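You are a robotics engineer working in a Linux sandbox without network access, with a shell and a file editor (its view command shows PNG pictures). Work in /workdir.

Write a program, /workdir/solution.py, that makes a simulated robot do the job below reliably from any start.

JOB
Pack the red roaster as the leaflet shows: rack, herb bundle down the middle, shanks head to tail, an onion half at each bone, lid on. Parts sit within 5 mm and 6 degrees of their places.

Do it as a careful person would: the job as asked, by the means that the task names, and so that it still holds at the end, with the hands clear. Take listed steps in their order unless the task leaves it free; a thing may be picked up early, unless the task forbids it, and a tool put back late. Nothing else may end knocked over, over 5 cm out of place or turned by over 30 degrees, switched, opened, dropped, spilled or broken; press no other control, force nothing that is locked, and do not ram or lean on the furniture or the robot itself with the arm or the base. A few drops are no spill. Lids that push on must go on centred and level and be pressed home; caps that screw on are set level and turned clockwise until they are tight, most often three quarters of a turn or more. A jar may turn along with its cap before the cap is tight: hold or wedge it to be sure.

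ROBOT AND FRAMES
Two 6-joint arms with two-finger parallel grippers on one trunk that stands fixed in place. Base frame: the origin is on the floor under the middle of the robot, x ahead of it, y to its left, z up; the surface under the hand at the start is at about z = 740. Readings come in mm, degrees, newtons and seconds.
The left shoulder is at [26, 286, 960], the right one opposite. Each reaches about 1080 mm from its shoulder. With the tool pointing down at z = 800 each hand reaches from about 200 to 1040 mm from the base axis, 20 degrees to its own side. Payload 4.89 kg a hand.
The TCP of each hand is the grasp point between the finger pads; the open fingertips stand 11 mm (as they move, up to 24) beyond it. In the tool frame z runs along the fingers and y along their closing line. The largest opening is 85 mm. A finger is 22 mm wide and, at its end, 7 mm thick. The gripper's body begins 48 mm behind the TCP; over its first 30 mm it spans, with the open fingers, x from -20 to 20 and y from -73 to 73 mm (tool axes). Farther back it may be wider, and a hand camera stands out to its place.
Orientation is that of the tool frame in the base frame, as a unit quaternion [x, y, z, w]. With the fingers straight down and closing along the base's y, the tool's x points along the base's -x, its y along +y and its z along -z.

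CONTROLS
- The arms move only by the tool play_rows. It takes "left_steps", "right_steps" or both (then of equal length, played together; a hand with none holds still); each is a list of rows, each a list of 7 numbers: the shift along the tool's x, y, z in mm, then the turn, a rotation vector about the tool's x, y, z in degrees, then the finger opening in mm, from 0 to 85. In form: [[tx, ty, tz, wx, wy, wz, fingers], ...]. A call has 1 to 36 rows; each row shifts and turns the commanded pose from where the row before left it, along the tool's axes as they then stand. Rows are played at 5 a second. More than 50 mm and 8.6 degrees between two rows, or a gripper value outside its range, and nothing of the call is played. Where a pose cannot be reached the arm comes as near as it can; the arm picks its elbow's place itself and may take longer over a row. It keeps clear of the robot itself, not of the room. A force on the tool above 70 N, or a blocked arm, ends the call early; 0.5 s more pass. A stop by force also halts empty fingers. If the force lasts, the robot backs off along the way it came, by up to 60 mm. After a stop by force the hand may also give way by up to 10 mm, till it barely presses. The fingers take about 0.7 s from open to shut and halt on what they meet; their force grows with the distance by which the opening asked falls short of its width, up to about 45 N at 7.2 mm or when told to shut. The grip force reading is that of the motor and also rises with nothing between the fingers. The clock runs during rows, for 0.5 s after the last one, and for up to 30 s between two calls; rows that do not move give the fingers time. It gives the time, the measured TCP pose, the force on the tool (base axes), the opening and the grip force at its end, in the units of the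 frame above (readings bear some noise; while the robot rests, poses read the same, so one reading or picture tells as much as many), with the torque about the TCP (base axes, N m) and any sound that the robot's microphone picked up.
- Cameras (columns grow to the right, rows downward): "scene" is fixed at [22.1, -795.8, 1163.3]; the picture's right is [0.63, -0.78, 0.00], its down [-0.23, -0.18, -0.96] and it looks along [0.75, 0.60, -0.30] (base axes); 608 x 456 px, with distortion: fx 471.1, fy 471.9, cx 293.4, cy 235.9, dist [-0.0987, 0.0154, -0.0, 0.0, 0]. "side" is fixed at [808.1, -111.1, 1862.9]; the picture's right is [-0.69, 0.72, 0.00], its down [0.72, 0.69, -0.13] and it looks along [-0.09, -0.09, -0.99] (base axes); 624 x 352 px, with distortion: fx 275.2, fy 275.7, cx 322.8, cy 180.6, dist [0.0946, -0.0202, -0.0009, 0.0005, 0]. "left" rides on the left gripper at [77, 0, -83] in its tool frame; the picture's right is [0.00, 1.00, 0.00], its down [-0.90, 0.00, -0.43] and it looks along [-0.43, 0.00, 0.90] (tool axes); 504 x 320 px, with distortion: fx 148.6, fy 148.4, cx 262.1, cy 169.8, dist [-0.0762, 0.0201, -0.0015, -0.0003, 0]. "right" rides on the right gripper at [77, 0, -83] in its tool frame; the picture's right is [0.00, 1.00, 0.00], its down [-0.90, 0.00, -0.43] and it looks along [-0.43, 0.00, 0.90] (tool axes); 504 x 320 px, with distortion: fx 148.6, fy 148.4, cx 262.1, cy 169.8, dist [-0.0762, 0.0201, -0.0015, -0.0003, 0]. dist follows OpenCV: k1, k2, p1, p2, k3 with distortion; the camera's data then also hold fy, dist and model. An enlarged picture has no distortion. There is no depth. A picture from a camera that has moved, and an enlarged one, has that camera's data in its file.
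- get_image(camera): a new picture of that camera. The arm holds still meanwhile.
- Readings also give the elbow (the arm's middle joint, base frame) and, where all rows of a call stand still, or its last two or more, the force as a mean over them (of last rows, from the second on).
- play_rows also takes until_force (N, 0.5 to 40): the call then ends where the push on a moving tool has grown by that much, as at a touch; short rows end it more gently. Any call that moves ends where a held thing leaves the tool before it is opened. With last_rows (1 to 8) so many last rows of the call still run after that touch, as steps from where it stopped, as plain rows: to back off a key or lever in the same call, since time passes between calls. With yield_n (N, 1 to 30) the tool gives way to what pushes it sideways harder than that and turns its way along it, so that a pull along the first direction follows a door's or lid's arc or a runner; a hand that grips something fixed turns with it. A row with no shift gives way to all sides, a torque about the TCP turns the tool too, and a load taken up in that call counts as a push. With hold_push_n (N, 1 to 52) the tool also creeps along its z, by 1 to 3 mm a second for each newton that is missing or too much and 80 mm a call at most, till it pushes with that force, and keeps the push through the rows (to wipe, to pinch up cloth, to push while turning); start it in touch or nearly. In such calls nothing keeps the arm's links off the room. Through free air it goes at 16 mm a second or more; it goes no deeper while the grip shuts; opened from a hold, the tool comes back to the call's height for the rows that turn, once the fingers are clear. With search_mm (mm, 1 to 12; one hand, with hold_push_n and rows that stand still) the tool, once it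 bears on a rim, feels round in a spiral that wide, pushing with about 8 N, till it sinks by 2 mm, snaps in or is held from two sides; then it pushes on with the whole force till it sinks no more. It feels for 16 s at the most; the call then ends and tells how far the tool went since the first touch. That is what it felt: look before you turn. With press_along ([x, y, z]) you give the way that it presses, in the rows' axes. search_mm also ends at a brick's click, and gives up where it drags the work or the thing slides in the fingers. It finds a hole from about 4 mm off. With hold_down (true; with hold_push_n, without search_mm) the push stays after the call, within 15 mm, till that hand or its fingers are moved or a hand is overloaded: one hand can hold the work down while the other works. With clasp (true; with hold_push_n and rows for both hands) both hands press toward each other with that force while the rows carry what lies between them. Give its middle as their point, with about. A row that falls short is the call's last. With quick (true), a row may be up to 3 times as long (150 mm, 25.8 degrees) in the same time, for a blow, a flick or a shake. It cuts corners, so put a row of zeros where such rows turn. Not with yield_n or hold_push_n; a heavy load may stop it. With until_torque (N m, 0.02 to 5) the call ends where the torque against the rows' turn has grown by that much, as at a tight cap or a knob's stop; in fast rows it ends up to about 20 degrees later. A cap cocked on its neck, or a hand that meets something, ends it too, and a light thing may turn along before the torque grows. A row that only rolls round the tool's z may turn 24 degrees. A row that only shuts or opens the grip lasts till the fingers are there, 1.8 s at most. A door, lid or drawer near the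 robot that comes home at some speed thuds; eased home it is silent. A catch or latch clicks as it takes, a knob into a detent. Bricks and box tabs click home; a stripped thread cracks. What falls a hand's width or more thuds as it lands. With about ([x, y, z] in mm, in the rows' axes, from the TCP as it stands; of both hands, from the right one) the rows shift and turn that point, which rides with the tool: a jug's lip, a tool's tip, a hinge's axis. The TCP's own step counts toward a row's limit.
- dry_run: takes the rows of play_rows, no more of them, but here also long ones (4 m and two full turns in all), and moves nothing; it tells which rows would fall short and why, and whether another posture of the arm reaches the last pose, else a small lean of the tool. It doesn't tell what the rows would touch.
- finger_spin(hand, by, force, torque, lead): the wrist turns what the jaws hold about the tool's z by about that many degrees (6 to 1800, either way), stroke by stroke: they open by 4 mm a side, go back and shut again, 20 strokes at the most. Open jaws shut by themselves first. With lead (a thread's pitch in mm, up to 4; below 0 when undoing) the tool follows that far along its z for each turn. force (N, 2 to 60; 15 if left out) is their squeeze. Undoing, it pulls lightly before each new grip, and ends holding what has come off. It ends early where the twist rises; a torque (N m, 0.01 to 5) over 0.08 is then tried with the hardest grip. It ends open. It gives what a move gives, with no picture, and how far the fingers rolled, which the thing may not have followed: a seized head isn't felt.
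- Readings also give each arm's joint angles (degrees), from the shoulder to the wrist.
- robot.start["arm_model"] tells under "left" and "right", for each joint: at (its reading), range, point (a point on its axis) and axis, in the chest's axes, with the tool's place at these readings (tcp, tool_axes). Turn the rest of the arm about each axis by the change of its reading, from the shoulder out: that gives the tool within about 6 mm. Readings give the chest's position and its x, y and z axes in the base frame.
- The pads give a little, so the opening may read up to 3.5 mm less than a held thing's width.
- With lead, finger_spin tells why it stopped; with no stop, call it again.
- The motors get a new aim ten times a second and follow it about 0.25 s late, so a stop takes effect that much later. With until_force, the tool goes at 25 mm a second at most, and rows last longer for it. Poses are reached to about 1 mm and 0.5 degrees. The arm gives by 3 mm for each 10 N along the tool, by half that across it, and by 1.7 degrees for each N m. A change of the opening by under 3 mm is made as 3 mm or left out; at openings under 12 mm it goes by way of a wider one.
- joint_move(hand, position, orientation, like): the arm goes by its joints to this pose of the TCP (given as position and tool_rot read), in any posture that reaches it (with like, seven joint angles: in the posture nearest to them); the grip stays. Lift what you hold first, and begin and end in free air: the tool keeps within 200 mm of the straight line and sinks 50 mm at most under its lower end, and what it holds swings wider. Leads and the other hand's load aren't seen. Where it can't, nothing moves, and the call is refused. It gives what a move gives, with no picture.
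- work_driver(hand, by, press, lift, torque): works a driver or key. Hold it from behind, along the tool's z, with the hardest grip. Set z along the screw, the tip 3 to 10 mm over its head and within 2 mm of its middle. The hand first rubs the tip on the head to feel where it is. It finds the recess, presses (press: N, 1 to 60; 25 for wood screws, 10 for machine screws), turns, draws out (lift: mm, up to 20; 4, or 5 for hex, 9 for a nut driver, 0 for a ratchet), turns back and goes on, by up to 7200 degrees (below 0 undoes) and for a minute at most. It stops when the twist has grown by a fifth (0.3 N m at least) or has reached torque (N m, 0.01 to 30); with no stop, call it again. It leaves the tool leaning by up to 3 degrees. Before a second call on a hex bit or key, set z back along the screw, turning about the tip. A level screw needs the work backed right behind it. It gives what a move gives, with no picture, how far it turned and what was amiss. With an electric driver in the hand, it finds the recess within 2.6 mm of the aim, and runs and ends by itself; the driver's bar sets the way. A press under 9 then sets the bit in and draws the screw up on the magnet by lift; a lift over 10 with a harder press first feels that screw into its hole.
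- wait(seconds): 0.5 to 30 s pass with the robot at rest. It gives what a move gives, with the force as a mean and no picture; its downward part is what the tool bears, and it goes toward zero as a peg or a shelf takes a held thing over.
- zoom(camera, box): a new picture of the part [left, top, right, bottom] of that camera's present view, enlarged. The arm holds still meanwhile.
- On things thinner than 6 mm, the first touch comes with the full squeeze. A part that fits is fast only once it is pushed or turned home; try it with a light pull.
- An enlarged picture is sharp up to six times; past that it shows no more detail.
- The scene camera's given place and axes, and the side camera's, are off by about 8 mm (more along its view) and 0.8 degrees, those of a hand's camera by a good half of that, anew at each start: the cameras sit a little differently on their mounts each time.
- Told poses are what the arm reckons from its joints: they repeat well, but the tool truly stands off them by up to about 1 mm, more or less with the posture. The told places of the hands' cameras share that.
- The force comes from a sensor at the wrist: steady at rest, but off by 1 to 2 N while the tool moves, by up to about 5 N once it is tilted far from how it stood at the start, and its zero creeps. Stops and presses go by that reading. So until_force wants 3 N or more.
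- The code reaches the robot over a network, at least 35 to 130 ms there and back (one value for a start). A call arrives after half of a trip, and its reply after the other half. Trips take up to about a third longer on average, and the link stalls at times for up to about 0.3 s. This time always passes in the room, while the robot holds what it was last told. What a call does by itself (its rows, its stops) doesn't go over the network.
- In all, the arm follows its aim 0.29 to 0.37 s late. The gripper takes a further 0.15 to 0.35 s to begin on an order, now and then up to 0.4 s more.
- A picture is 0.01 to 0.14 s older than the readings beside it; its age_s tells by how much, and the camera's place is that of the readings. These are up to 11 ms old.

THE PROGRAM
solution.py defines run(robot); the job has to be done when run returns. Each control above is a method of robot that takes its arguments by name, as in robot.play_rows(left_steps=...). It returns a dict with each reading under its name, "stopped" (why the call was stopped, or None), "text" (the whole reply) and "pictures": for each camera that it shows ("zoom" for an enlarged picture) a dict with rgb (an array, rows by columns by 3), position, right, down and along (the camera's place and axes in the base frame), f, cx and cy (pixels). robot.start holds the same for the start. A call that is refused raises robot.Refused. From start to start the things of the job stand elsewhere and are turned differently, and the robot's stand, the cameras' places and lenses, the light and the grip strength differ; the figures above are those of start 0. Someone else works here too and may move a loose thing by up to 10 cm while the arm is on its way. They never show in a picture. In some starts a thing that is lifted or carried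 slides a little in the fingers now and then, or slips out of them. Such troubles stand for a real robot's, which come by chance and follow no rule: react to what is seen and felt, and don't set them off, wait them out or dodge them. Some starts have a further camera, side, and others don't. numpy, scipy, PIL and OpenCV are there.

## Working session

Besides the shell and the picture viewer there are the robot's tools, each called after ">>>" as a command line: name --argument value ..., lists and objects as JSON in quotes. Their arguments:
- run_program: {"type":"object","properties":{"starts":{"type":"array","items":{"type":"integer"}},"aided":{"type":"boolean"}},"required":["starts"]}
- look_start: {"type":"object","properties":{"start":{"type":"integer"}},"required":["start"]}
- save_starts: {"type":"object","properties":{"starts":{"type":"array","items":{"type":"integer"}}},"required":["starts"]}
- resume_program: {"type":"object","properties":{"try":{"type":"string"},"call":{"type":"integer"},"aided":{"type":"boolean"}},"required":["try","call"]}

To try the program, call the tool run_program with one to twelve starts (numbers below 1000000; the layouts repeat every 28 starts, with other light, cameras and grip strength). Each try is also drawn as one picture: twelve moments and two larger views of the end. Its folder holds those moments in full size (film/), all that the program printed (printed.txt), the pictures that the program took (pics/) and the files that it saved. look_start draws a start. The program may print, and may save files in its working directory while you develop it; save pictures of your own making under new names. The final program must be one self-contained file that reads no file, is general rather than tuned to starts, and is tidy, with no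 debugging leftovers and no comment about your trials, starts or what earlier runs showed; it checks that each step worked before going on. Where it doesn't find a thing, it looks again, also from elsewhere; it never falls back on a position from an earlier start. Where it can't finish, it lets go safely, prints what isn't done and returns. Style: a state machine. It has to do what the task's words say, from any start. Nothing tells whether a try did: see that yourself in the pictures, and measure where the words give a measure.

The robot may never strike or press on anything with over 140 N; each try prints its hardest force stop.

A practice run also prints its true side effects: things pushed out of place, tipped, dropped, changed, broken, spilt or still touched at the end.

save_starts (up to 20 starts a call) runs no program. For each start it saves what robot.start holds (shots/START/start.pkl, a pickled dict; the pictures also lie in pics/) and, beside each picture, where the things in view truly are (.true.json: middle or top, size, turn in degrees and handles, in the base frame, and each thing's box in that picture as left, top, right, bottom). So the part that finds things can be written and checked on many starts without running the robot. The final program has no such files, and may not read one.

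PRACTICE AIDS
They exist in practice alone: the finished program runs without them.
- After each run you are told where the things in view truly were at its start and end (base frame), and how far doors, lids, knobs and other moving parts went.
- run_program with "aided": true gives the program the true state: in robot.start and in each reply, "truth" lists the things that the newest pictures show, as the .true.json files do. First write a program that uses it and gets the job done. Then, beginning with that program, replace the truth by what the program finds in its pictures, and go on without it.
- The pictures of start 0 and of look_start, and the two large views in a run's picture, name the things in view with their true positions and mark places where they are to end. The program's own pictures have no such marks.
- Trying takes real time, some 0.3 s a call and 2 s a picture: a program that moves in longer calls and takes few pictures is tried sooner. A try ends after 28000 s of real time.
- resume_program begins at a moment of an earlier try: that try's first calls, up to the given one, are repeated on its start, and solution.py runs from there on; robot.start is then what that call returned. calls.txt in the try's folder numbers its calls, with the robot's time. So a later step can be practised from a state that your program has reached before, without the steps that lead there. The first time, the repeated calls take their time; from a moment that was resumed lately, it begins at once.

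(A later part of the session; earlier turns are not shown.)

```bash
cd /workdir && wc -l src/*.py && cat src/e_job.py
```

```text
  396 src/a_base.py
  231 src/b_vision.py
  554 src/c_shapes.py
  178 src/d_plan.py
  606 src/e_job.py
 1965 total


# ---------------------------------------------------------------------------------------------
# The job

Slot = namedtuple("Slot", "name shape pose")        # pose: in the roaster's frame

SLOTS = (
    Slot("rack", RACK, shift(0, 0, DECK)),
    Slot("herb bundle", HERB, shift(0, 0, DECK + HERB.rest)),
    Slot("left shank", SHANK, level(-28, 41, DECK + SHANK.rest, 0)),
    Slot("right shank", SHANK, level(28, -41, DECK + SHANK.rest, 180)),
    Slot("far onion half", ONION, shift(70, 38, DECK + ONION.rest)),
    Slot("near onion half", ONION, shift(-70, -38, DECK + ONION.rest)),
    Slot("lid", LID, shift(0, 0, LID_SEAT)),
)
COUNTS = {ROASTER: 1, LID: 1, RACK: 1, SHANK: 2, ONION: 2, HERB: 1}

FIRST_LOOKS = ((800, -50), (800, 200), (800, -350), (680, -50), (900, 50))  # all over the table
RACK_LOOKS = ((420, 15, 0), (300, 30, -1), (260, 42, 0), (300, 30, 1),      # distance, slant, side
              (200, 8, 0))
NARROWEST = 12.2            # on their way to a narrower opening the fingers would let go
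MOST_SETBACKS, MOST_TRANSFERS = 50, 90
BAD_FITS = (ValueError, cv2.error)      # what a fit to a picture with nothing in it may raise


class Job:
    """A state machine. Each state is a method that returns the next one, or None at the end.

        find_rack -> calibrate -> take_stock -> inspect -> choose -> finish
        choose -> aim -> measure -> make_plan -> grasp -> carry -> set_down -> inspect
        choose -> search -> inspect          the part that is due has not been seen
        aim -> nudge                         there is no grip on it
        any state -> recover -> take_stock   a check has failed
    """

    def __init__(self, robot):
        self.robot = robot
        self.left, self.right = Arm(robot, "left"), Arm(robot, "right")
        self.arm = self.left
        self.things = []
        self.hints = {}             # for each shape, where to begin looking for a missing one
        self.filled = {}            # for each filled slot's name, the thing in it
        self.spots = []             # places where food may be put down: (position, cost)
        self.homes = {}             # where the rack and the lid stood on the table
        self.calibrated = []
        self.slots = []             # the empty slots of the step in hand
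        self.line = []              # things to move for that step, of which one is enough
        self.queue = []             # those of them that have not been tried yet
        self.thing = None           # the one whose turn it is
        self.arms = []              # the arms that may take it, the better one first
        self.plan = None
        self.in_hand = None         # pose of the held thing in the tool frame
        self.fruitless = []         # the shapes sought in vain on the whole table
        self.most_filled = 0
        self.mishaps = 0            # since the job last got further
        self.alarms = 0             # checks in a row at which something seemed to have moved
        self.setbacks = self.transfers = 0

    def run(self):
        state = self.find_rack
        while state and self.setbacks < MOST_SETBACKS + 3:
            try:
                state = state()
            except (Retry, self.robot.Refused, *BAD_FITS) as trouble:
                print(f"Setback: {trouble}")
                self.setbacks += 1
                state = self.recover if self.setbacks < MOST_SETBACKS else self.finish
            except GiveUp as reason:
                print(f"Cannot go on: {reason}")
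                self.setbacks = max(self.setbacks + 1, MOST_SETBACKS)
                state = self.finish
        missing = [slot.name for slot in SLOTS if slot.name not in self.filled]
        print("Not in place: " + ", ".join(missing) if missing else "The roaster is packed.")

    # -- What is known ---------------------------------------------------------------------

    def known(self, shape):
        return [thing for thing in self.things if thing.shape is shape]

    def lacks(self, shape):
        return len(self.known(shape)) < COUNTS[shape]

    def others(self, thing):
        return [other for other in self.things if other is not thing]

    def forget(self, thing):
        self.things = self.others(thing)
        self.hints[thing.shape] = thing.pose[:2, 3]
        self.vacate(thing)

    def vacate(self, thing):
        self.filled = {name: other for name, other in self.filled.items() if other is not thing}

    @property
    def roaster(self):
        return self.known(ROASTER)[0]

    def in_roaster(self, pose):
        return not self.lacks(ROASTER) and oval_distance(
            apply(inverse(self.roaster.pose), [pose[:3, 3]]), 121, 86)[0] < 0

    def covers(self, thing):
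        """Whether a rack or lid lies on the roaster or leans on it."""
        return (thing.shape.firm and thing.pose[2, 3] > TABLE + 40
                and gap(thing.pose, self.roaster.pose) < 200)

    def contents(self):
        return [thing for thing in self.things
                if thing.shape is not ROASTER and self.in_roaster(thing.pose)]

    def move_roaster(self, pose):
        """Take a new measure of the roaster; what lies in it goes along."""
        pose = min((pose @ turn for turn in ROASTER.turns()),
                   key=lambda turned: abs(wrap(yaw_of(turned) - yaw_of(self.roaster.pose))))
        change = pose @ inverse(self.roaster.pose)
        for thing in self.contents() + [self.roaster]:
            thing.pose = change @ thing.pose

    def fills(self, thing, slot):
        """Whether a thing lies well in a slot. At first it has to lie better than is asked."""
        error = inverse(self.roaster.pose @ slot.pose) @ thing.pose
        turned = 0.0 if thing.shape is ONION else abs(wrap(yaw_of(error), thing.shape.period))
        settled = thing.corrections >= 2 or self.filled.get(slot.name) is thing
        most_off, most_turned = (4.0, 5.0) if settled else (3.0, 3.5)
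        return (thing.shape is slot.shape and thing.is_level
                and np.linalg.norm(error[:3, 3]) < most_off and turned < most_turned)

    # -- Looking ---------------------------------------------------------------------------

    def use(self, arm):
        """One arm works at a time, with the other one out of its way."""
        if arm is not self.arm:
            self.arm.park()
            self.arm = arm

    def nearer_arm(self, point):
        """The right arm, which serves the roaster, unless the point is too far for it."""
        spare = [arm.reach(placed(DOWN, point))[0] for arm in (self.right, self.left)]
        return self.right if spare[0] > min(-30.0, spare[1]) and point[1] < 330 else self.left

    def look(self, arm, point, radius, distance, slant=8.0, aside=0.0, swing=0.0):
        self.use(arm)
        arm.go(arm.viewpoint(point, distance, slant, aside, swing))
        return arm.picture(ball(point, radius, 30))

    def look_twice(self, arm, point, radius, distance, aside):
        """A picture from either side; after a mishap from new places, in case of glare."""
        chance = np.random.default_rng(self.setbacks)
        slant, swing = chance.uniform((-4, -40), (14, 40)) if self.mishaps else (8.0, 0.0)
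        first = aside if arm.pose[1, 3] > point[1] else -aside
        return [self.look(arm, point, radius, distance, slant, angle, swing)
                for angle in (first, -first)]

    def without_others(self, views, thing):
        """The views with all other food marked as out of sight."""
        for other in self.others(thing):
            views = [other.shape.hide(view, other.pose) for view in views]
        return views

    def refit(self, thing, views):
        """Measure a thing in two pictures. False if they do not show it near its last place."""
        shape, views = thing.shape, self.without_others(views, thing)
        fits = [shape.measure(views, thing.pose)] + shape.locate(views, thing.pose[:3, 3], 30)
        pose, share = shape.best(views, fits)
        if share < shape.least_share or gap(pose, thing.pose) > 45:
            return False
        supports = (DECK,) if self.in_roaster(pose) and not shape.firm else shape.supports
        flat = shape.flattened(views, pose, share, supports)
        thing.pose, thing.is_level = (pose, False) if flat is None else (flat, True)
        return True

    def find_rim(self, views):
        """The roaster's pose, near its last one, and the share of its rim that fits."""
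        last = self.roaster.pose
        guesses = [last] + ROASTER.candidates(views[0], last[:3, 3], 120)[:2]
        return max((ROASTER.measure(views, guess) for guess in guesses), key=lambda fit: fit[1])

    def scan(self, point, half, aside=16):
        """Look for whatever is missing, round a point of the table."""
        point = np.r_[point, TABLE + 25]
        views = self.look_twice(self.nearer_arm(point), point, half + 10, 200 + 0.85 * half, aside)
        for shape in COUNTS:
            rest = self.without_others(views, None)
            for pose, _ in shape.locate(rest, point, half) if self.lacks(shape) else ():
                taken = any(gap(pose, thing.pose) < 60 if shape.firm else
                            thing.shape.distance(apply(inverse(thing.pose), [pose[:3, 3]]))[0] < 0
                            for thing in self.things if thing.shape is shape or not shape.firm)
                if self.lacks(shape) and not taken:
                    self.things.append(Thing(shape, pose))

    def seek(self, shape, scans):
        """Make these scans, for as long as a thing of this shape is missing."""
        for scan in scans:
            if self.lacks(shape):
                self.scan(*scan)

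    def seek_everywhere(self, shape):
        x = self.homes[RACK][0, 3]
        places = list(itertools.product((x - 130, x + 90), range(-520, 521, 208)))
        places.sort(key=lambda place: np.linalg.norm(place - self.hints[shape]))
        self.seek(shape, [(place, 160) for place in places])

    def verify(self, is_unmoved, name):
        """Act on a single picture's word that something has moved, unless it always says so."""
        if not is_unmoved and self.alarms < 2:
            self.alarms += 1
            raise Retry(f"the {name} has moved")

    def glance(self, border):
        """One picture of the thing whose turn it is, from where the hand stands."""
        thing = self.thing
        view = self.arm.picture(ball(thing.pose[:3, 3], thing.shape.size + border, 30))
        return self.without_others([view], thing)

    def check_thing(self):
        """See that the thing still lies where it is to be gripped."""
        shape, start = self.thing.shape, self.plan.start
        pose, share = shape.fit(self.glance(20), start, (10, 10, 1, 0.5, 0.5, 10), (8, 5, 3, 2.5))
        self.verify(share > 0.7 * shape.least_share and gap(pose, start) < 5, shape.name)

    def check_load(self):
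        """See whether the thing has slid in the fingers, and allow for that."""
        shape, guess = self.thing.shape, self.thing.pose
        pose, share = shape.fit(self.glance(10), guess, (8, 1, 4, 1, 10, 2), (8, 5, 3, 2.5))
        slide, turn = np.linalg.norm(untwist(inverse(guess) @ pose).reshape(2, 3), axis=1)
        if share > 0.7 * shape.least_share and (shape is RACK or slide > 5 or turn > 7):
            self.in_hand = inverse(self.arm.pose) @ pose

    def check_roaster(self):
        """See that the roaster still stands under the food in the hand."""
        view = self.arm.picture(apply(self.roaster.pose, ROASTER.points))
        pose, share = self.find_rim([self.thing.shape.hide(view, self.thing.pose)])
        self.verify(share > 0.35 and gap(pose, self.roaster.pose) < 5, ROASTER.name)

    # -- Handling --------------------------------------------------------------------------

    def feel_for(self, tool, **options):
        """Bring the open fingers to a tool pose. If they meet something, note where."""
        arm = self.arm
        arm.move(tool, **options)
        if miss_of(arm.pose, tool) > 3:
            self.thing.bumps.extend(fingertips(arm.pose, arm.opening))
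            raise Retry(f"the fingers did not get to the {self.thing.shape.name}")

    def close_on_food(self, width):
        """Send the fingers well inside a width: at a mere touch they may shut with full force."""
        arm, bite = self.arm, self.thing.shape.bite
        arm.fingers(width - bite)
        if arm.squeeze < 1 and arm.asked - bite > NARROWEST:
            arm.fingers(arm.asked - bite)

    def holds(self):
        """Whether the thing is in the hand. A slack grip on food is taken up in small steps."""
        arm, shape = self.arm, self.thing.shape
        for _ in range(0 if shape.firm else 4):
            lack = shape.squeeze - arm.squeeze
            if lack < 2.5 or arm.squeeze < 1 or arm.asked <= NARROWEST:
                break
            arm.fingers(max(NARROWEST, arm.asked - min(lack / 3.5, 2.5)))
        return arm.squeeze > 2.5 and arm.opening > 0.5 * self.plan.grip.hold.width

    def check_hold(self):
        if not self.holds():
            raise Retry(f"the {self.thing.shape.name} has left the hand")

    def hover(self, tool):
        """The tool pose over this one at which the hand and its load pass over everything."""
        rise = max(0.0, TRAVEL - tool[2, 3])
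        if self.in_hand is not None:
            lowest = apply(tool @ self.in_hand, self.thing.shape.points)[:, 2].min()
            rise = max(rise, TABLE + 112 - lowest)
        return self.arm.within_reach(raised(tool, rise))

    def rise(self):
        """Lift the hand clear of everything, straight up for a start."""
        start = self.arm.pose
        if start[2, 3] < TRAVEL - 10:
            over = raised(start, min(LIFT, TRAVEL - start[2, 3]))
            self.arm.move(over, self.hover(start), step=20)

    def feel_down(self, tool):
        """Lower the load toward a tool pose until it rests. Gives how far over the pose that is."""
        arm, touch = self.arm, self.thing.shape.touch
        clear = LIFT if self.mishaps or any(map(self.lacks, COUNTS)) else 35.0
        arm.go(self.hover(tool), raised(tool, LIFT), raised(tool, clear), step=15)
        if arm.move(raised(tool, 6), step=3.0, until_force=touch):
            self.check_hold()
            arm.go(raised(arm.pose, 6))
        arm.move(raised(tool, 4), raised(tool, -12), step=0.8, until_force=touch)
        return arm.pose[2, 3] - tool[2, 3]

    def let_go(self, margin):
        """Open each finger by a margin, and take the hand away."""
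        arm = self.arm
        self.thing.pose, self.in_hand = arm.pose @ self.in_hand, None
        arm.fingers(arm.opening + 2 * margin + 1)
        arm.go(backed(arm.pose), step=10)
        self.rise()

    def put_back(self):
        self.rise()
        self.feel_down(self.plan.start @ inverse(self.in_hand))
        self.let_go(self.plan.pick_margin)

    def empty_hand(self):
        """Put back what the hand holds, or note where it was lost; then lift the hand clear."""
        arm = self.arm
        if self.in_hand is not None and self.holds():
            self.put_back()
        elif self.in_hand is not None:
            self.thing.pose, self.in_hand = arm.pose @ self.in_hand, None
            self.forget(self.thing)
        if arm.pose[2, 3] < TRAVEL - 40:
            arm.fingers(max(arm.opening + 6, 20))
            arm.move(backed(arm.pose, 30), step=10)
        self.rise()

    def push(self, tool, way):
        """Lower the shut fingers to a tool pose, or until they press, and push along a way."""
        arm = self.arm
        arm.asked = 0.0
        arm.go(self.hover(backed(tool)))
        arm.go(backed(tool), backed(tool, 10), step=4.0, until_force=5.0)
        if arm.move(raised(tool, -4), step=0.8, until_force=3.5):
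            arm.go(raised(arm.pose, -2.0))
        arm.move(shift(*way) @ arm.pose, step=1.5, until_force=10.0)
        arm.move(shift(*-0.1 * way) @ arm.pose, backed(arm.pose, 30), step=10)
        self.rise()

    def spare_places(self):
        """Stances in which to put the thing down away from the roaster, for a better grip later."""
        thing, shape = self.thing, self.thing.shape
        if shape.firm:
            return [stance(shape, self.homes[shape] @ turn) for turn in shape.turns()
                    if shape in self.homes]
        chance, stances = np.random.default_rng(self.transfers), []
        yaws = [yaw_of(self.roaster.pose @ slot.pose) for slot in self.slots if slot.shape is shape]
        for (spot, cost), (laying, lean_cost), yaw in itertools.product(
                self.spots, shape.layings(thing.pose), range(0, 360, 30)):
            pose = raised(level(*spot, yaw), -apply(laying, shape.points)[:, 2].min()) @ laying
            turn = min((abs(wrap(yaw - wanted, shape.period)) for wanted in yaws), default=0)
            cost += lean_cost + 0.008 * turn + chance.uniform(0, 0.4 * self.mishaps)
            if clearance(apply(pose, shape.points[::7]), self.others(thing)) > 8:
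                stances.append(Stance(cost, pose, spot[2]))
        return stances

    # -- States ----------------------------------------------------------------------------

    def find_rack(self):
        """Look over the table for the rack's grid of holes."""
        for x, y in FIRST_LOOKS:
            point = np.array([x, y, TABLE + PLATE])
            view = self.look(self.nearer_arm(point), point, 260, 480, 18)
            for pose in RACK.guesses([view], point, 220):
                self.things = [Thing(RACK, placed(pose, (*pose[:2, 3], point[2])))]
                return self.calibrate
        raise GiveUp("the rack is nowhere to be seen")

    def calibrate(self):
        """Find how each camera sits on its hand, from pictures of the rack."""
        rack, = self.things
        for arm in (self.right, self.left):
            if arm in self.calibrated:
                continue
            swing, sightings = 70 - 12 * (self.setbacks % 4), []
            for distance, slant, side in RACK_LOOKS:
                view = self.look(arm, rack.pose[:3, 3], 125, distance, slant, swing=side * swing)
                found = find_holes(view, placed(np.eye(4), rack.pose[:3, 3]), (150, 150))
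                if found:
                    sightings.append((view, *found[1:]))
            if len(sightings) < 4:
                raise Retry("too few pictures show the rack")
            mount, pose, miss = calibrate(sightings)
            if miss > 0.8 + 0.2 * self.setbacks:
                raise Retry("the pictures of the rack do not agree")
            arm.mount, rack.pose = mount, pose
            self.calibrated.append(arm)
        self.homes[RACK] = rack.pose
        x, y = rack.pose[:2, 3]
        self.hints = {shape: np.array([x, y - 300] if shape.firm else [x + 20, y + 190])
                      for shape in COUNTS}
        return self.take_stock

    def take_stock(self):
        """Look for what is missing, where it is likeliest to be."""
        x, y = self.homes[RACK][:2, 3]
        for shape in reversed(COUNTS):
            place = np.minimum(self.hints[shape], [x + 160, 560])
            self.seek(shape, [(place, 240), (place, 130)])
        self.seek_everywhere(ROASTER)
        if self.lacks(ROASTER):
            raise GiveUp("the roaster is nowhere to be seen")
        if not self.spots:
            near = max(self.roaster.pose[0, 3] - 70, x - 105)
            self.spots = [((near + dx, y, TABLE), dx / 60) for dx in (0, 70, 140)]
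        return self.inspect

    def inspect(self):
        """Measure the roaster and what lies in it or on it."""
        roaster = self.roaster
        covers = [thing for thing in self.things if self.covers(thing)]
        middle = roaster.pose[:3, 3] + [0, 0, 70]
        views = self.look_twice(self.right, middle, 150, 260, 20 if covers else 12)
        if not covers:
            pose, share = self.find_rim(views)
            if share < ROASTER.least_share:
                self.forget(roaster)
                raise Retry("the roaster is not where it was")
            self.move_roaster(pose)
        food = [thing for thing in self.contents() if not thing.shape.firm]
        on_top = covers or food or self.contents()
        lost = [thing for thing in on_top if not self.refit(thing, views)]
        for thing in lost:
            self.forget(thing)
        if lost:
            raise Retry(f"the {lost[0].shape.name} is not where it was in the roaster")
        self.filled = {slot.name: thing for slot in SLOTS for thing in self.contents()
                       if self.fills(thing, slot)}
        return self.choose

    def choose(self):
        """Take the leaflet's first step that is not done, and a thing to do it with.

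        What lies askew in the roaster, or belongs to a later step, is moved first, from the top.
        """
        empty = [slot for slot in SLOTS if slot.name not in self.filled]
        if not empty:
            return self.finish
        self.transfers += 1
        if self.transfers > MOST_TRANSFERS:
            raise GiveUp("too many attempts")
        if len(self.filled) > self.most_filled:
            self.most_filled, self.mishaps = len(self.filled), 0
        shape = empty[0].shape
        self.slots = [slot for slot in empty if slot.shape is shape]
        later = SLOTS[SLOTS.index(self.slots[-1]) + 1:]
        for slot in later:
            if slot.shape is not shape:
                self.filled.pop(slot.name, None)
        loose = [thing for thing in self.things if thing not in self.filled.values()]
        strays = [thing for thing in self.contents() if thing in loose]
        if strays:
            strays.sort(key=lambda thing: thing.shape.rest - thing.pose[2, 3]
                        + 6 * (thing.shape is shape))
            return self.line_up(strays, self.contents())
        if self.lacks(shape) and self.fruitless.count(shape) < 2:
            return self.search
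        wanted = sorted((thing for thing in loose if thing.shape is shape),
                        key=lambda thing: gap(thing.pose, self.roaster.pose))
        if not wanted:
            raise GiveUp(f"no {shape.name} is to be seen")
        return self.line_up(wanted[:1], loose)

    def search(self):
        """Look in the roaster and all over the table for the part that is needed next."""
        shape, middle = self.slots[0].shape, self.roaster.pose[:2, 3]
        self.seek(shape, [(middle, 110, 8), (middle, 110, 22)])
        self.seek_everywhere(shape)
        if self.lacks(shape):
            self.fruitless.append(shape)
        return self.inspect

    def line_up(self, wanted, neighbours):
        """Line up the things that should be moved, then the food that may be in their way."""
        def away(thing):
            return gap(thing.pose, wanted[0].pose)

        self.line = wanted + sorted((thing for thing in neighbours if thing not in wanted
                                     and not thing.shape.firm and away(thing) < 110), key=away)
        self.queue = [thing for thing in self.line if len(thing.bumps) < 6]
        return self.aim

    def aim(self):
        """Turn to the next thing in the queue, and rank the arms for it."""
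        if not self.queue:
            return self.nudge
        thing = self.thing = self.queue.pop(0)
        first = self.right if thing.shape.firm else self.nearer_arm(thing.pose[:3, 3])
        self.arms = [first, self.left if first is self.right else self.right]
        return self.measure

    def nudge(self):
        """Nothing in the line can be gripped: push a piece of food toward free room."""
        for thing in self.line:
            thing.bumps = []
        food = [thing for thing in self.line if not thing.shape.firm]
        for thing in sorted(food, key=lambda thing: (thing.nudges, thing.shape.rest)):
            is_inside = self.in_roaster(thing.pose)
            self.use(self.right if is_inside else self.nearer_arm(thing.pose[:3, 3]))
            target = self.roaster.pose if is_inside else shift(*self.spots[0][0])
            plan = plan_nudge(self.arm, thing, self.others(thing), target, self.mishaps)
            if plan:
                thing.nudges += 1
                self.push(*plan)
                break
        raise Retry(f"no grip on the {self.line[0].shape.name}")

    def measure(self):
        """Look closely at the thing, with the camera of the arm that is to take it."""
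        thing, shape = self.thing, self.thing.shape
        if self.in_roaster(thing.pose):
            thing.corrections += 1
            self.arms = [self.right]
            self.use(self.right)
            return self.make_plan
        views = self.look_twice(self.arms[0], thing.pose[:3, 3], shape.size + 25,
                                max(230, 190 + shape.size), 20 if shape.firm else 25)
        before = thing.pose
        if not self.refit(thing, views):
            self.forget(thing)
            print(f"The {shape.name} is not where it was.")
            return self.take_stock
        if gap(before, thing.pose) > 15:
            return self.choose
        if shape.firm and thing.is_level and thing.pose[2, 3] < TABLE + 20:
            self.homes[shape] = thing.pose
        return self.make_plan

    def make_plan(self):
        """Plan to take the thing to its slot if it is due, else to a spare place."""
        arm, thing, shape = self.arms[0], self.thing, self.thing.shape
        others = self.others(thing)
        places = [self.roaster.pose @ slot.pose for slot in self.slots if slot.shape is shape]
        goals = [stance(shape, place @ turn, 0.005 * gap(thing.pose, place))
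                 for place in places for turn in shape.turns()]
        is_ready = shape is RACK or (not self.covers(thing) if shape is LID else thing.is_level)
        self.plan = None
        if goals and is_ready and arm is self.right and thing not in self.filled.values():
            self.plan = plan_transfer(arm, thing, goals, others, self.mishaps)
            self.mishaps += self.plan is None and thing.is_staged
        if not self.plan:
            self.plan = plan_transfer(arm, thing, self.spare_places(), others, self.mishaps)
        if self.plan:
            return self.grasp
        self.arms.pop(0)
        return self.measure if self.arms else self.aim

    def grasp(self):
        """Close the fingers on the thing, and check their opening and their force."""
        arm, thing, plan = self.arm, self.thing, self.plan
        shape, (entry, hold, _) = thing.shape, plan.grip
        tool = plan.start @ entry.tool
        arm.asked = entry.width + 2 * plan.pick_margin
        arm.go(self.hover(backed(tool)))
        self.feel_for(backed(tool), step=4.0, until_force=6.0)
        self.check_thing()
        self.feel_for(tool, step=2.5, until_force=5.0)
        if shape.firm:
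            arm.fingers(0)
        else:
            self.close_on_food(hold.width)
        if not self.holds() or not hold.width - 9 < arm.opening < entry.width + 6:
            thing.bumps.extend(fingertips(arm.pose, arm.opening))
            raise Retry(f"the fingers have not closed on the {shape.name} as they should")
        x, _, z = (inverse(arm.pose) @ tool)[:3, 3]     # along y the fingers have centred it
        self.in_hand = shift(x, 0, z) @ inverse(hold.tool)
        return self.carry

    def carry(self):
        """Bring the thing over its goal, and see that both are still as they were."""
        arm, thing, shape = self.arm, self.thing, self.thing.shape
        is_raised = thing.is_level and thing.pose[2, 3] - shape.rest > TABLE + BOARD / 2
        if is_raised and not shape.firm and not self.in_roaster(thing.pose):
            self.spots.append(((*thing.pose[:2, 3], TABLE + BOARD), 3.0))
        self.vacate(thing)
        thing.bumps = []
        arm.go(raised(arm.pose, LIFT), self.hover(arm.pose), step=20)
        self.check_hold()
        arm.go(self.hover(self.plan.goal @ inverse(self.in_hand)), step=30, turn=6)
        self.check_hold()
        thing.pose = arm.pose @ self.in_hand
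        if shape is not LID:
            self.check_load()
        if not shape.firm and self.in_roaster(self.plan.goal):
            self.check_roaster()
        self.alarms = 0
        return self.set_down

    def set_down(self):
        """Lower the thing until it rests. In the roaster it is let go only at its right height."""
        packing = self.in_roaster(self.plan.goal)
        height = self.feel_down(self.plan.goal @ inverse(self.in_hand))
        if packing and height > (6 if self.thing.shape is LID else 8):
            raise Retry(f"the {self.thing.shape.name} met something over its place")
        self.let_go(self.plan.put_margin)
        self.thing.is_staged = not packing
        is_near = packing or self.in_roaster(self.plan.start) or self.thing.shape.firm
        return self.inspect if is_near else self.choose

    def recover(self):
        """Get the hand empty and clear, and doubt what was near it."""
        if len(self.calibrated) < 2:
            return self.find_rack
        self.empty_hand()
        self.mishaps += 1
        return self.take_stock

    def finish(self):
        """Leave the hands empty and clear of everything."""
        self.empty_hand()
        self.arm.park()


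def run(robot):
    Job(robot).run()
```

```bash
cd /workdir && cat src/a_base.py
```

```text
"""Pack the red roaster as its leaflet shows: rack, herb bundle, shanks, onion halves, lid.

Both hand cameras are calibrated on the holes of the rack. Every part is found by fitting its
shape to pictures from these cameras, taken with a grasp that keeps the gripper off its
neighbours, watched in the hand, set down and measured again. Food that the right arm cannot
take straight to its place is first put on a free spot of the table and stood upright there.

Lengths are in mm, angles in degrees, and a pose is a 4 x 4 matrix.
"""
import copy
import functools
import itertools
from collections import namedtuple

import cv2
import numpy as np
from scipy.ndimage import gaussian_filter1d, map_coordinates
from scipy.optimize import least_squares
from scipy.spatial import cKDTree
from scipy.spatial.transform import Rotation


# ---------------------------------------------------------------------------------------------
# Poses

def shift(x, y, z):
    pose = np.eye(4)
    pose[:3, 3] = x, y, z
    return pose


def twist(vector):
    """The pose of a shift (first three numbers) and a rotation vector (last three)."""
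    pose = shift(*vector[:3])
    pose[:3, :3] = cv2.Rodrigues(np.radians(np.asarray(vector[3:6], float)))[0]
    return pose


def untwist(pose):
    return np.r_[pose[:3, 3], Rotation.from_matrix(pose[:3, :3]).as_rotvec(degrees=True)]


def turn_x(angle):
    return twist((0, 0, 0, angle, 0, 0))


def turn_y(angle):
    return twist((0, 0, 0, 0, angle, 0))


def turn_z(angle):
    return twist((0, 0, 0, 0, 0, angle))


def level(x, y, z, yaw=0.0):
    return shift(x, y, z) @ turn_z(yaw)


def placed(pose, position):
    """The orientation of pose, at another position."""
    pose = pose.copy()
    pose[:3, 3] = position
    return pose


def inverse(pose):
    return np.linalg.inv(pose)


def apply(pose, points):
    return np.asarray(points, float) @ pose[:3, :3].T + pose[:3, 3]


def wrap(angle, period=360.0):
    return (angle + period / 2) % period - period / 2


def yaw_of(pose):
    return np.degrees(np.arctan2(pose[1, 0], pose[0, 0]))


def roll_of(pose):
    return np.degrees(np.arctan2(pose[2, 1], pose[2, 2]))


def pitch_of(pose):
    return -np.degrees(np.arcsin(np.clip(pose[2, 0], -1, 1)))


def tilt_of(pose):
    return np.degrees(np.arccos(np.clip(pose[2, 2], -1, 1)))


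def unit(vectors):
    return vectors / np.maximum(np.linalg.norm(vectors, axis=-1, keepdims=True), 1e-9)


def gap(a, b):
    """How far apart two poses are in the plane of the table."""
    return float(np.linalg.norm(a[:2, 3] - b[:2, 3]))


def miss_of(a, b):
    """How far apart two poses are in space."""
    return float(np.linalg.norm(a[:3, 3] - b[:3, 3]))


def oval(half_x, half_y, power, count):
    """Points round a superellipse."""
    angle = np.linspace(0, 2 * np.pi, count, endpoint=False)
    x, y = half_x * np.cos(angle), half_y * np.sin(angle)
    size = (np.abs(x / half_x) ** power + np.abs(y / half_y) ** power) ** (1 / power)
    return np.c_[x / size, y / size, np.zeros(count)]


# ---------------------------------------------------------------------------------------------
# The gripper, in the tool frame

DOWN = turn_y(180)


def fingertip(opening):
    """How far the fingertips stand beyond the TCP."""
    return np.sqrt(57.5 ** 2 - (opening / 2 - 5.5) ** 2) - 33.0


def fingertips(tool, opening):
    """The middles of both fingertips, for a tool pose."""
    return apply(tool, [(0, side * (opening / 2 + 4), fingertip(opening)) for side in (1, -1)])


def finger_blocks(opening):
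    """The links of one finger as convex blocks: half their width in x, and corners in y, z."""
    inner, tip, closed = opening / 2, fingertip(opening), 85.0 - opening
    knuckle = (inner + 31, tip - 47)
    crank = (68 - 0.0013 * closed ** 2, -87.5 + 0.3 * closed)
    return [
        (11.0, [(inner, tip), (inner + 7.5, tip), (inner + 7.5, tip - 37.5), (inner, tip - 37.5)]),
        (7.5, [(inner + 7, tip - 6.5), (inner + 13.5, tip - 6.5), (inner + 13.5, tip - 38),
               (inner + 7, tip - 38)]),
        (14.0, [(inner + 4, tip - 39), knuckle, crank, (19, -83), (7, -80), (inner, tip - 46)]),
        (19.5, [(0.7 * inner + 9, tip - 60), (19, -83), (7, -80), (0.7 * inner - 3, tip - 60)]),
        (15.0, [(0, -48), (17, -48), (42, -84), (0, -84)]),
    ]


# ---------------------------------------------------------------------------------------------
# Pictures

class View:
    """One enlarged picture from a hand camera, with the camera's place."""

    def __init__(self, picture, arm):
        self.rgb = np.asarray(picture["rgb"])
        self.focal, self.centre = picture["f"], np.array([picture["cx"], picture["cy"]])
        self.told = camera_pose(picture)
        self.tool = self.told @ inverse(arm.camera)
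        self.opening = arm.opening
        self.size = np.array(self.rgb.shape[1::-1])
        self.colour = blurred(self.rgb.astype(np.float32), 0.7)
        self.remount(arm.mount)

    def remount(self, mount):
        """Use this correction of the camera's told pose; mark what the fingers leave in sight."""
        self.pose = self.told @ mount
        self.eye = self.pose[:3, 3]
        self.free = np.ones(self.rgb.shape[:2], np.uint8)
        for half, corners in finger_blocks(self.opening):
            block = np.array([(x + dx, y + dy, z + dz) for y, z in corners for x in (-half, half)
                              for dx, dy, dz in 1.5 * np.r_[np.eye(3), -np.eye(3)]])
            for side in (1, -1):
                fill_hull(self.free, self.project(apply(self.tool, block * [1, side, 1])), 0)

    def project(self, points, pose=None):
        pose = self.pose if pose is None else pose
        local = (points - pose[:3, 3]) @ pose[:3, :3]
        return self.focal * local[..., :2] / np.maximum(local[..., 2:], 5.0) + self.centre

    def rays(self, pixels):
        flat = (np.asarray(pixels, float) - self.centre) / self.focal
        return flat @ self.pose[:3, :2].T + self.pose[:3, 2]

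    def on_plane(self, pixels, z):
        rays = self.rays(pixels)
        return self.eye + rays * (z - self.eye[2]) / np.minimum(rays[..., 2:], -1e-3)

    def mm_per_pixel(self, points):
        return (points - self.eye) @ self.pose[:3, 2] / self.focal

    def sees(self, pixels):
        return sample(self.free, pixels, order=0) > 0

    def cast(self):
        """The hues of the palest parts of the picture, which should be grey."""
        pale = self.colour.min(2)
        return np.array(hues(np.median(self.colour[pale >= np.percentile(pale, 70)], 0)))


def camera_pose(picture):
    pose = shift(*picture["position"])
    axes = np.array([picture["right"], picture["down"], picture["along"]], float).T
    pose[:3, :3] = Rotation.from_matrix(axes).as_matrix()
    return pose


def sample(image, pixels, order=1):
    """The values of an image at these pixels, zero outside it."""
    if image.ndim == 3:
        return np.stack([sample(image[..., k], pixels) for k in range(image.shape[2])], -1)
    return map_coordinates(image, [pixels[..., 1], pixels[..., 0]], order=order)


def blurred(image, sigma):
    return cv2.GaussianBlur(image, (0, 0), sigma)


def fill_hull(image, pixels, value):
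    corners = np.round(np.clip(pixels, -2e4, 2e4) * 8).astype(np.int32)
    cv2.fillConvexPoly(image, cv2.convexHull(corners), value, shift=3)


# ---------------------------------------------------------------------------------------------
# The arms

TABLE = 740.0
TRAVEL = TABLE + 170.0      # height of the TCP at which a hand and its load pass over everything
MOST_KNOCKS = 2             # hard stops after which an arm stays where it is
PARKED = {"left": (340, 680, 1060), "right": (430, -480, 1060)}
LINKS = (242.0, 100.0, 134.0)   # lengths from the TCP back to each wrist joint in turn
STRETCH = 816.0                 # length from the shoulder to the wrist, with the elbow straight


class Retry(Exception):
    """The step did not go as planned: look afresh and do it again."""


class GiveUp(Exception):
    """The job cannot be finished."""


class Arm:
    """Moves one arm and takes its pictures."""

    def __init__(self, robot, name):
        self.robot, self.name = robot, name
        self.side = 1 if name == "left" else -1
        self.reading = robot.start
        self.shoulder = np.add(robot.start["chest position"],
                               robot.start["arm_model"][name]["point"][0])
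        picture = robot.start["pictures"][name]
        self.camera = inverse(self.pose) @ camera_pose(picture)     # as told, in the tool frame
        self.lens = picture["f"], np.array([picture["cx"], picture["cy"]])
        self.frame = np.array(np.shape(picture["rgb"])[1::-1])
        self.mount = np.eye(4)      # from the camera's told pose to its true one
        self.asked = 85.0           # the opening that the fingers are sent to
        self.knocks = 0

    @property
    def pose(self):
        pose = shift(*self.reading[self.name + "_position"])
        pose[:3, :3] = Rotation.from_quat(self.reading[self.name + "_tool_rot"]).as_matrix()
        return pose

    @property
    def opening(self):
        return self.reading[self.name + "_width"]

    @property
    def squeeze(self):
        return self.reading[self.name + "_finger_force"]

    def bearing(self, point):
        """The direction from the shoulder to a point."""
        return np.degrees(np.arctan2(*(point - self.shoulder)[1::-1]))

    def wrist(self, pose):
        """The middles of the three wrist joints at a tool pose, from the tool to the forearm."""
        last = pose[:3, 3] - LINKS[0] * pose[:3, 2]
        x, y, _ = last - self.shoulder
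        heading = np.arctan2(y, x) + self.side * np.arcsin(min(LINKS[2] / np.hypot(x, y), 0.99))
        across = np.array([-np.sin(heading), np.cos(heading), 0.0])
        middle = last - LINKS[1] * unit(np.cross(pose[:3, 2], across))
        return np.array([last, middle, middle + self.side * LINKS[2] * across])

    def reach(self, pose):
        """What is left of the arm's reach (mm) and the last joint's angle, at a tool pose."""
        last, middle, first = self.wrist(pose)
        x, y, _ = (last - middle) @ pose[:3, :3]
        return STRETCH - np.linalg.norm(first - self.shoulder), -np.degrees(np.arctan2(y, -x))

    def reaches(self, pose, margin=6.0):
        """Whether the arm gets to a tool pose without folding the gripper against its wrist."""
        spare, spin = self.reach(pose)
        _, middle, first = self.wrist(pose)
        fold = unit(first - middle) @ pose[:3, 2]
        return spare > margin and abs(spin) < 168.0 and -0.9 < fold < 0.74

    def path(self, start, goal, step, turn):
        """Poses along a straight way on which the last joint keeps within its range."""
        def split(pose):
            """A pose as position, lean and yaw, the yaw counted as the last joint has it."""
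            lean = np.cross([0, 0, -1.0], pose[:3, 2])
            lean = unit(lean) * np.degrees(np.arccos(np.clip(-pose[2, 2], -1, 1)))
            yaw = yaw_of(twist(np.r_[0, 0, 0, -lean]) @ pose @ DOWN)
            usual = self.bearing(pose[:3, 3]) + self.reach(pose)[1]
            return np.r_[pose[:3, 3], lean, usual + wrap(yaw - usual)]

        first, last = split(start), split(goal)
        change = last - first
        angle = np.hypot(np.linalg.norm(change[3:6]), change[6]) + 0.2 * np.linalg.norm(change[3:6])
        count = int(max(1, np.ceil(np.linalg.norm(change[:3]) / step), np.ceil(angle / turn)))
        return [twist(q[:6]) @ turn_z(q[6]) @ DOWN for q in np.linspace(first, last, count + 1)[1:]]

    def play(self, poses, **options):
        """Play rows through these poses. Returns why the arm stopped early, or None."""
        if self.knocks > MOST_KNOCKS:
            raise GiveUp(f"the {self.name} arm keeps meeting something")
        poses = [self.pose] + list(poses)
        rows = [[*map(float, untwist(inverse(a) @ b)), float(self.asked)]
                for a, b in zip(poses, poses[1:])]
        for first in range(0, len(rows), 36):
            steps = {self.name + "_steps": rows[first:first + 36]}
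            self.reading = self.robot.play_rows(**steps, **options)
            reason = self.reading["stopped"]
            if reason:
                self.knocks += "its limit" in reason or "blocked" in reason
                return reason
        return None

    def move(self, *goals, step=45.0, turn=7.5, **options):
        """Move through these tool poses, by at most step mm and turn degrees in a row."""
        poses = [self.pose]
        for goal in goals:
            poses += self.path(poses[-1], goal, step, turn)
        return self.play(poses[1:], **options)

    def go(self, *goals, **options):
        """A move that nothing should stop."""
        reason = self.move(*goals, **options)
        if reason or miss_of(self.pose, goals[-1]) > 10:
            raise Retry(reason or f"the {self.name} arm falls short of its goal")

    def park(self):
        self.go(shift(*PARKED[self.name]) @ DOWN)

    def fingers(self, opening):
        self.asked = float(np.clip(opening, 0.0, 85.0))
        rows = [[0.0] * 6 + [self.asked]] * 3
        self.reading = self.robot.play_rows(**{self.name + "_steps": rows})

    def within_reach(self, pose):
        """The pose, drawn toward the shoulder as far as the arm needs."""
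        for _ in range(40):
            spare = self.reach(pose)[0]
            if spare > 6.0:
                break
            pose = shift(*unit(self.shoulder - pose[:3, 3])[:2] * (8.0 - spare), 0) @ pose
        return pose

    def picture(self, points):
        """An enlarged picture that holds these points."""
        local = apply(inverse(self.pose @ self.camera @ self.mount), points)
        pixels = self.lens[0] * local[:, :2] / np.maximum(local[:, 2:], 5.0) + self.lens[1]
        low, high = np.clip([pixels.min(0), pixels.max(0)], 0, self.frame)
        half = self.frame / 2 * np.clip(((high - low) / self.frame).max(), 1 / 6, 1.0)
        middle = np.clip((low + high) / 2, half, self.frame - half)
        box = [int(round(edge)) for edge in (*(middle - half), *(middle + half))]
        return View(self.robot.zoom(camera=self.name, box=box)["pictures"]["zoom"], self)

    def viewpoint(self, point, distance, slant=8.0, aside=0.0, swing=0.0):
        """A tool pose from which the camera sees a point clear of the fingers.

        The camera stands back from the point by the angle slant, and more where the reach needs
        it. aside moves it sideways by an angle, and swing turns the whole round the point.
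        """
        point = np.asarray(point, float)
        bearing = self.bearing(point) + self.side * 9.0
        for extra in range(0, 400, 4):
            back = min(slant + extra, 52.0)
            ease = max(0.0, 1 - max(0, extra - 20) / 60)
            frame = level(*point, bearing + swing * ease)
            away = distance + max(0, slant + extra - 52.0) * 4
            eye = apply(frame @ turn_y(-back) @ turn_x(-aside), [0, 0, away])
            pose = frame @ turn_y(min(0.0, 13.0 - back)) @ DOWN
            pose = placed(pose, eye - pose[:3, :3] @ self.camera[:3, 3])
            pose[2, 3] = max(pose[2, 3], TRAVEL - 25.0)
            if self.reaches(pose, 12.0):
                break
        return self.within_reach(pose)


def ball(point, radius, rise=None):
    """Points round a place, to frame a picture with."""
    rise = radius if rise is None else rise
    ring = oval(radius, radius, 2, 12) + np.asarray(point, float)
    return np.r_[ring, [np.add(point, [0, 0, rise]), np.add(point, [0, 0, -rise])]]
```

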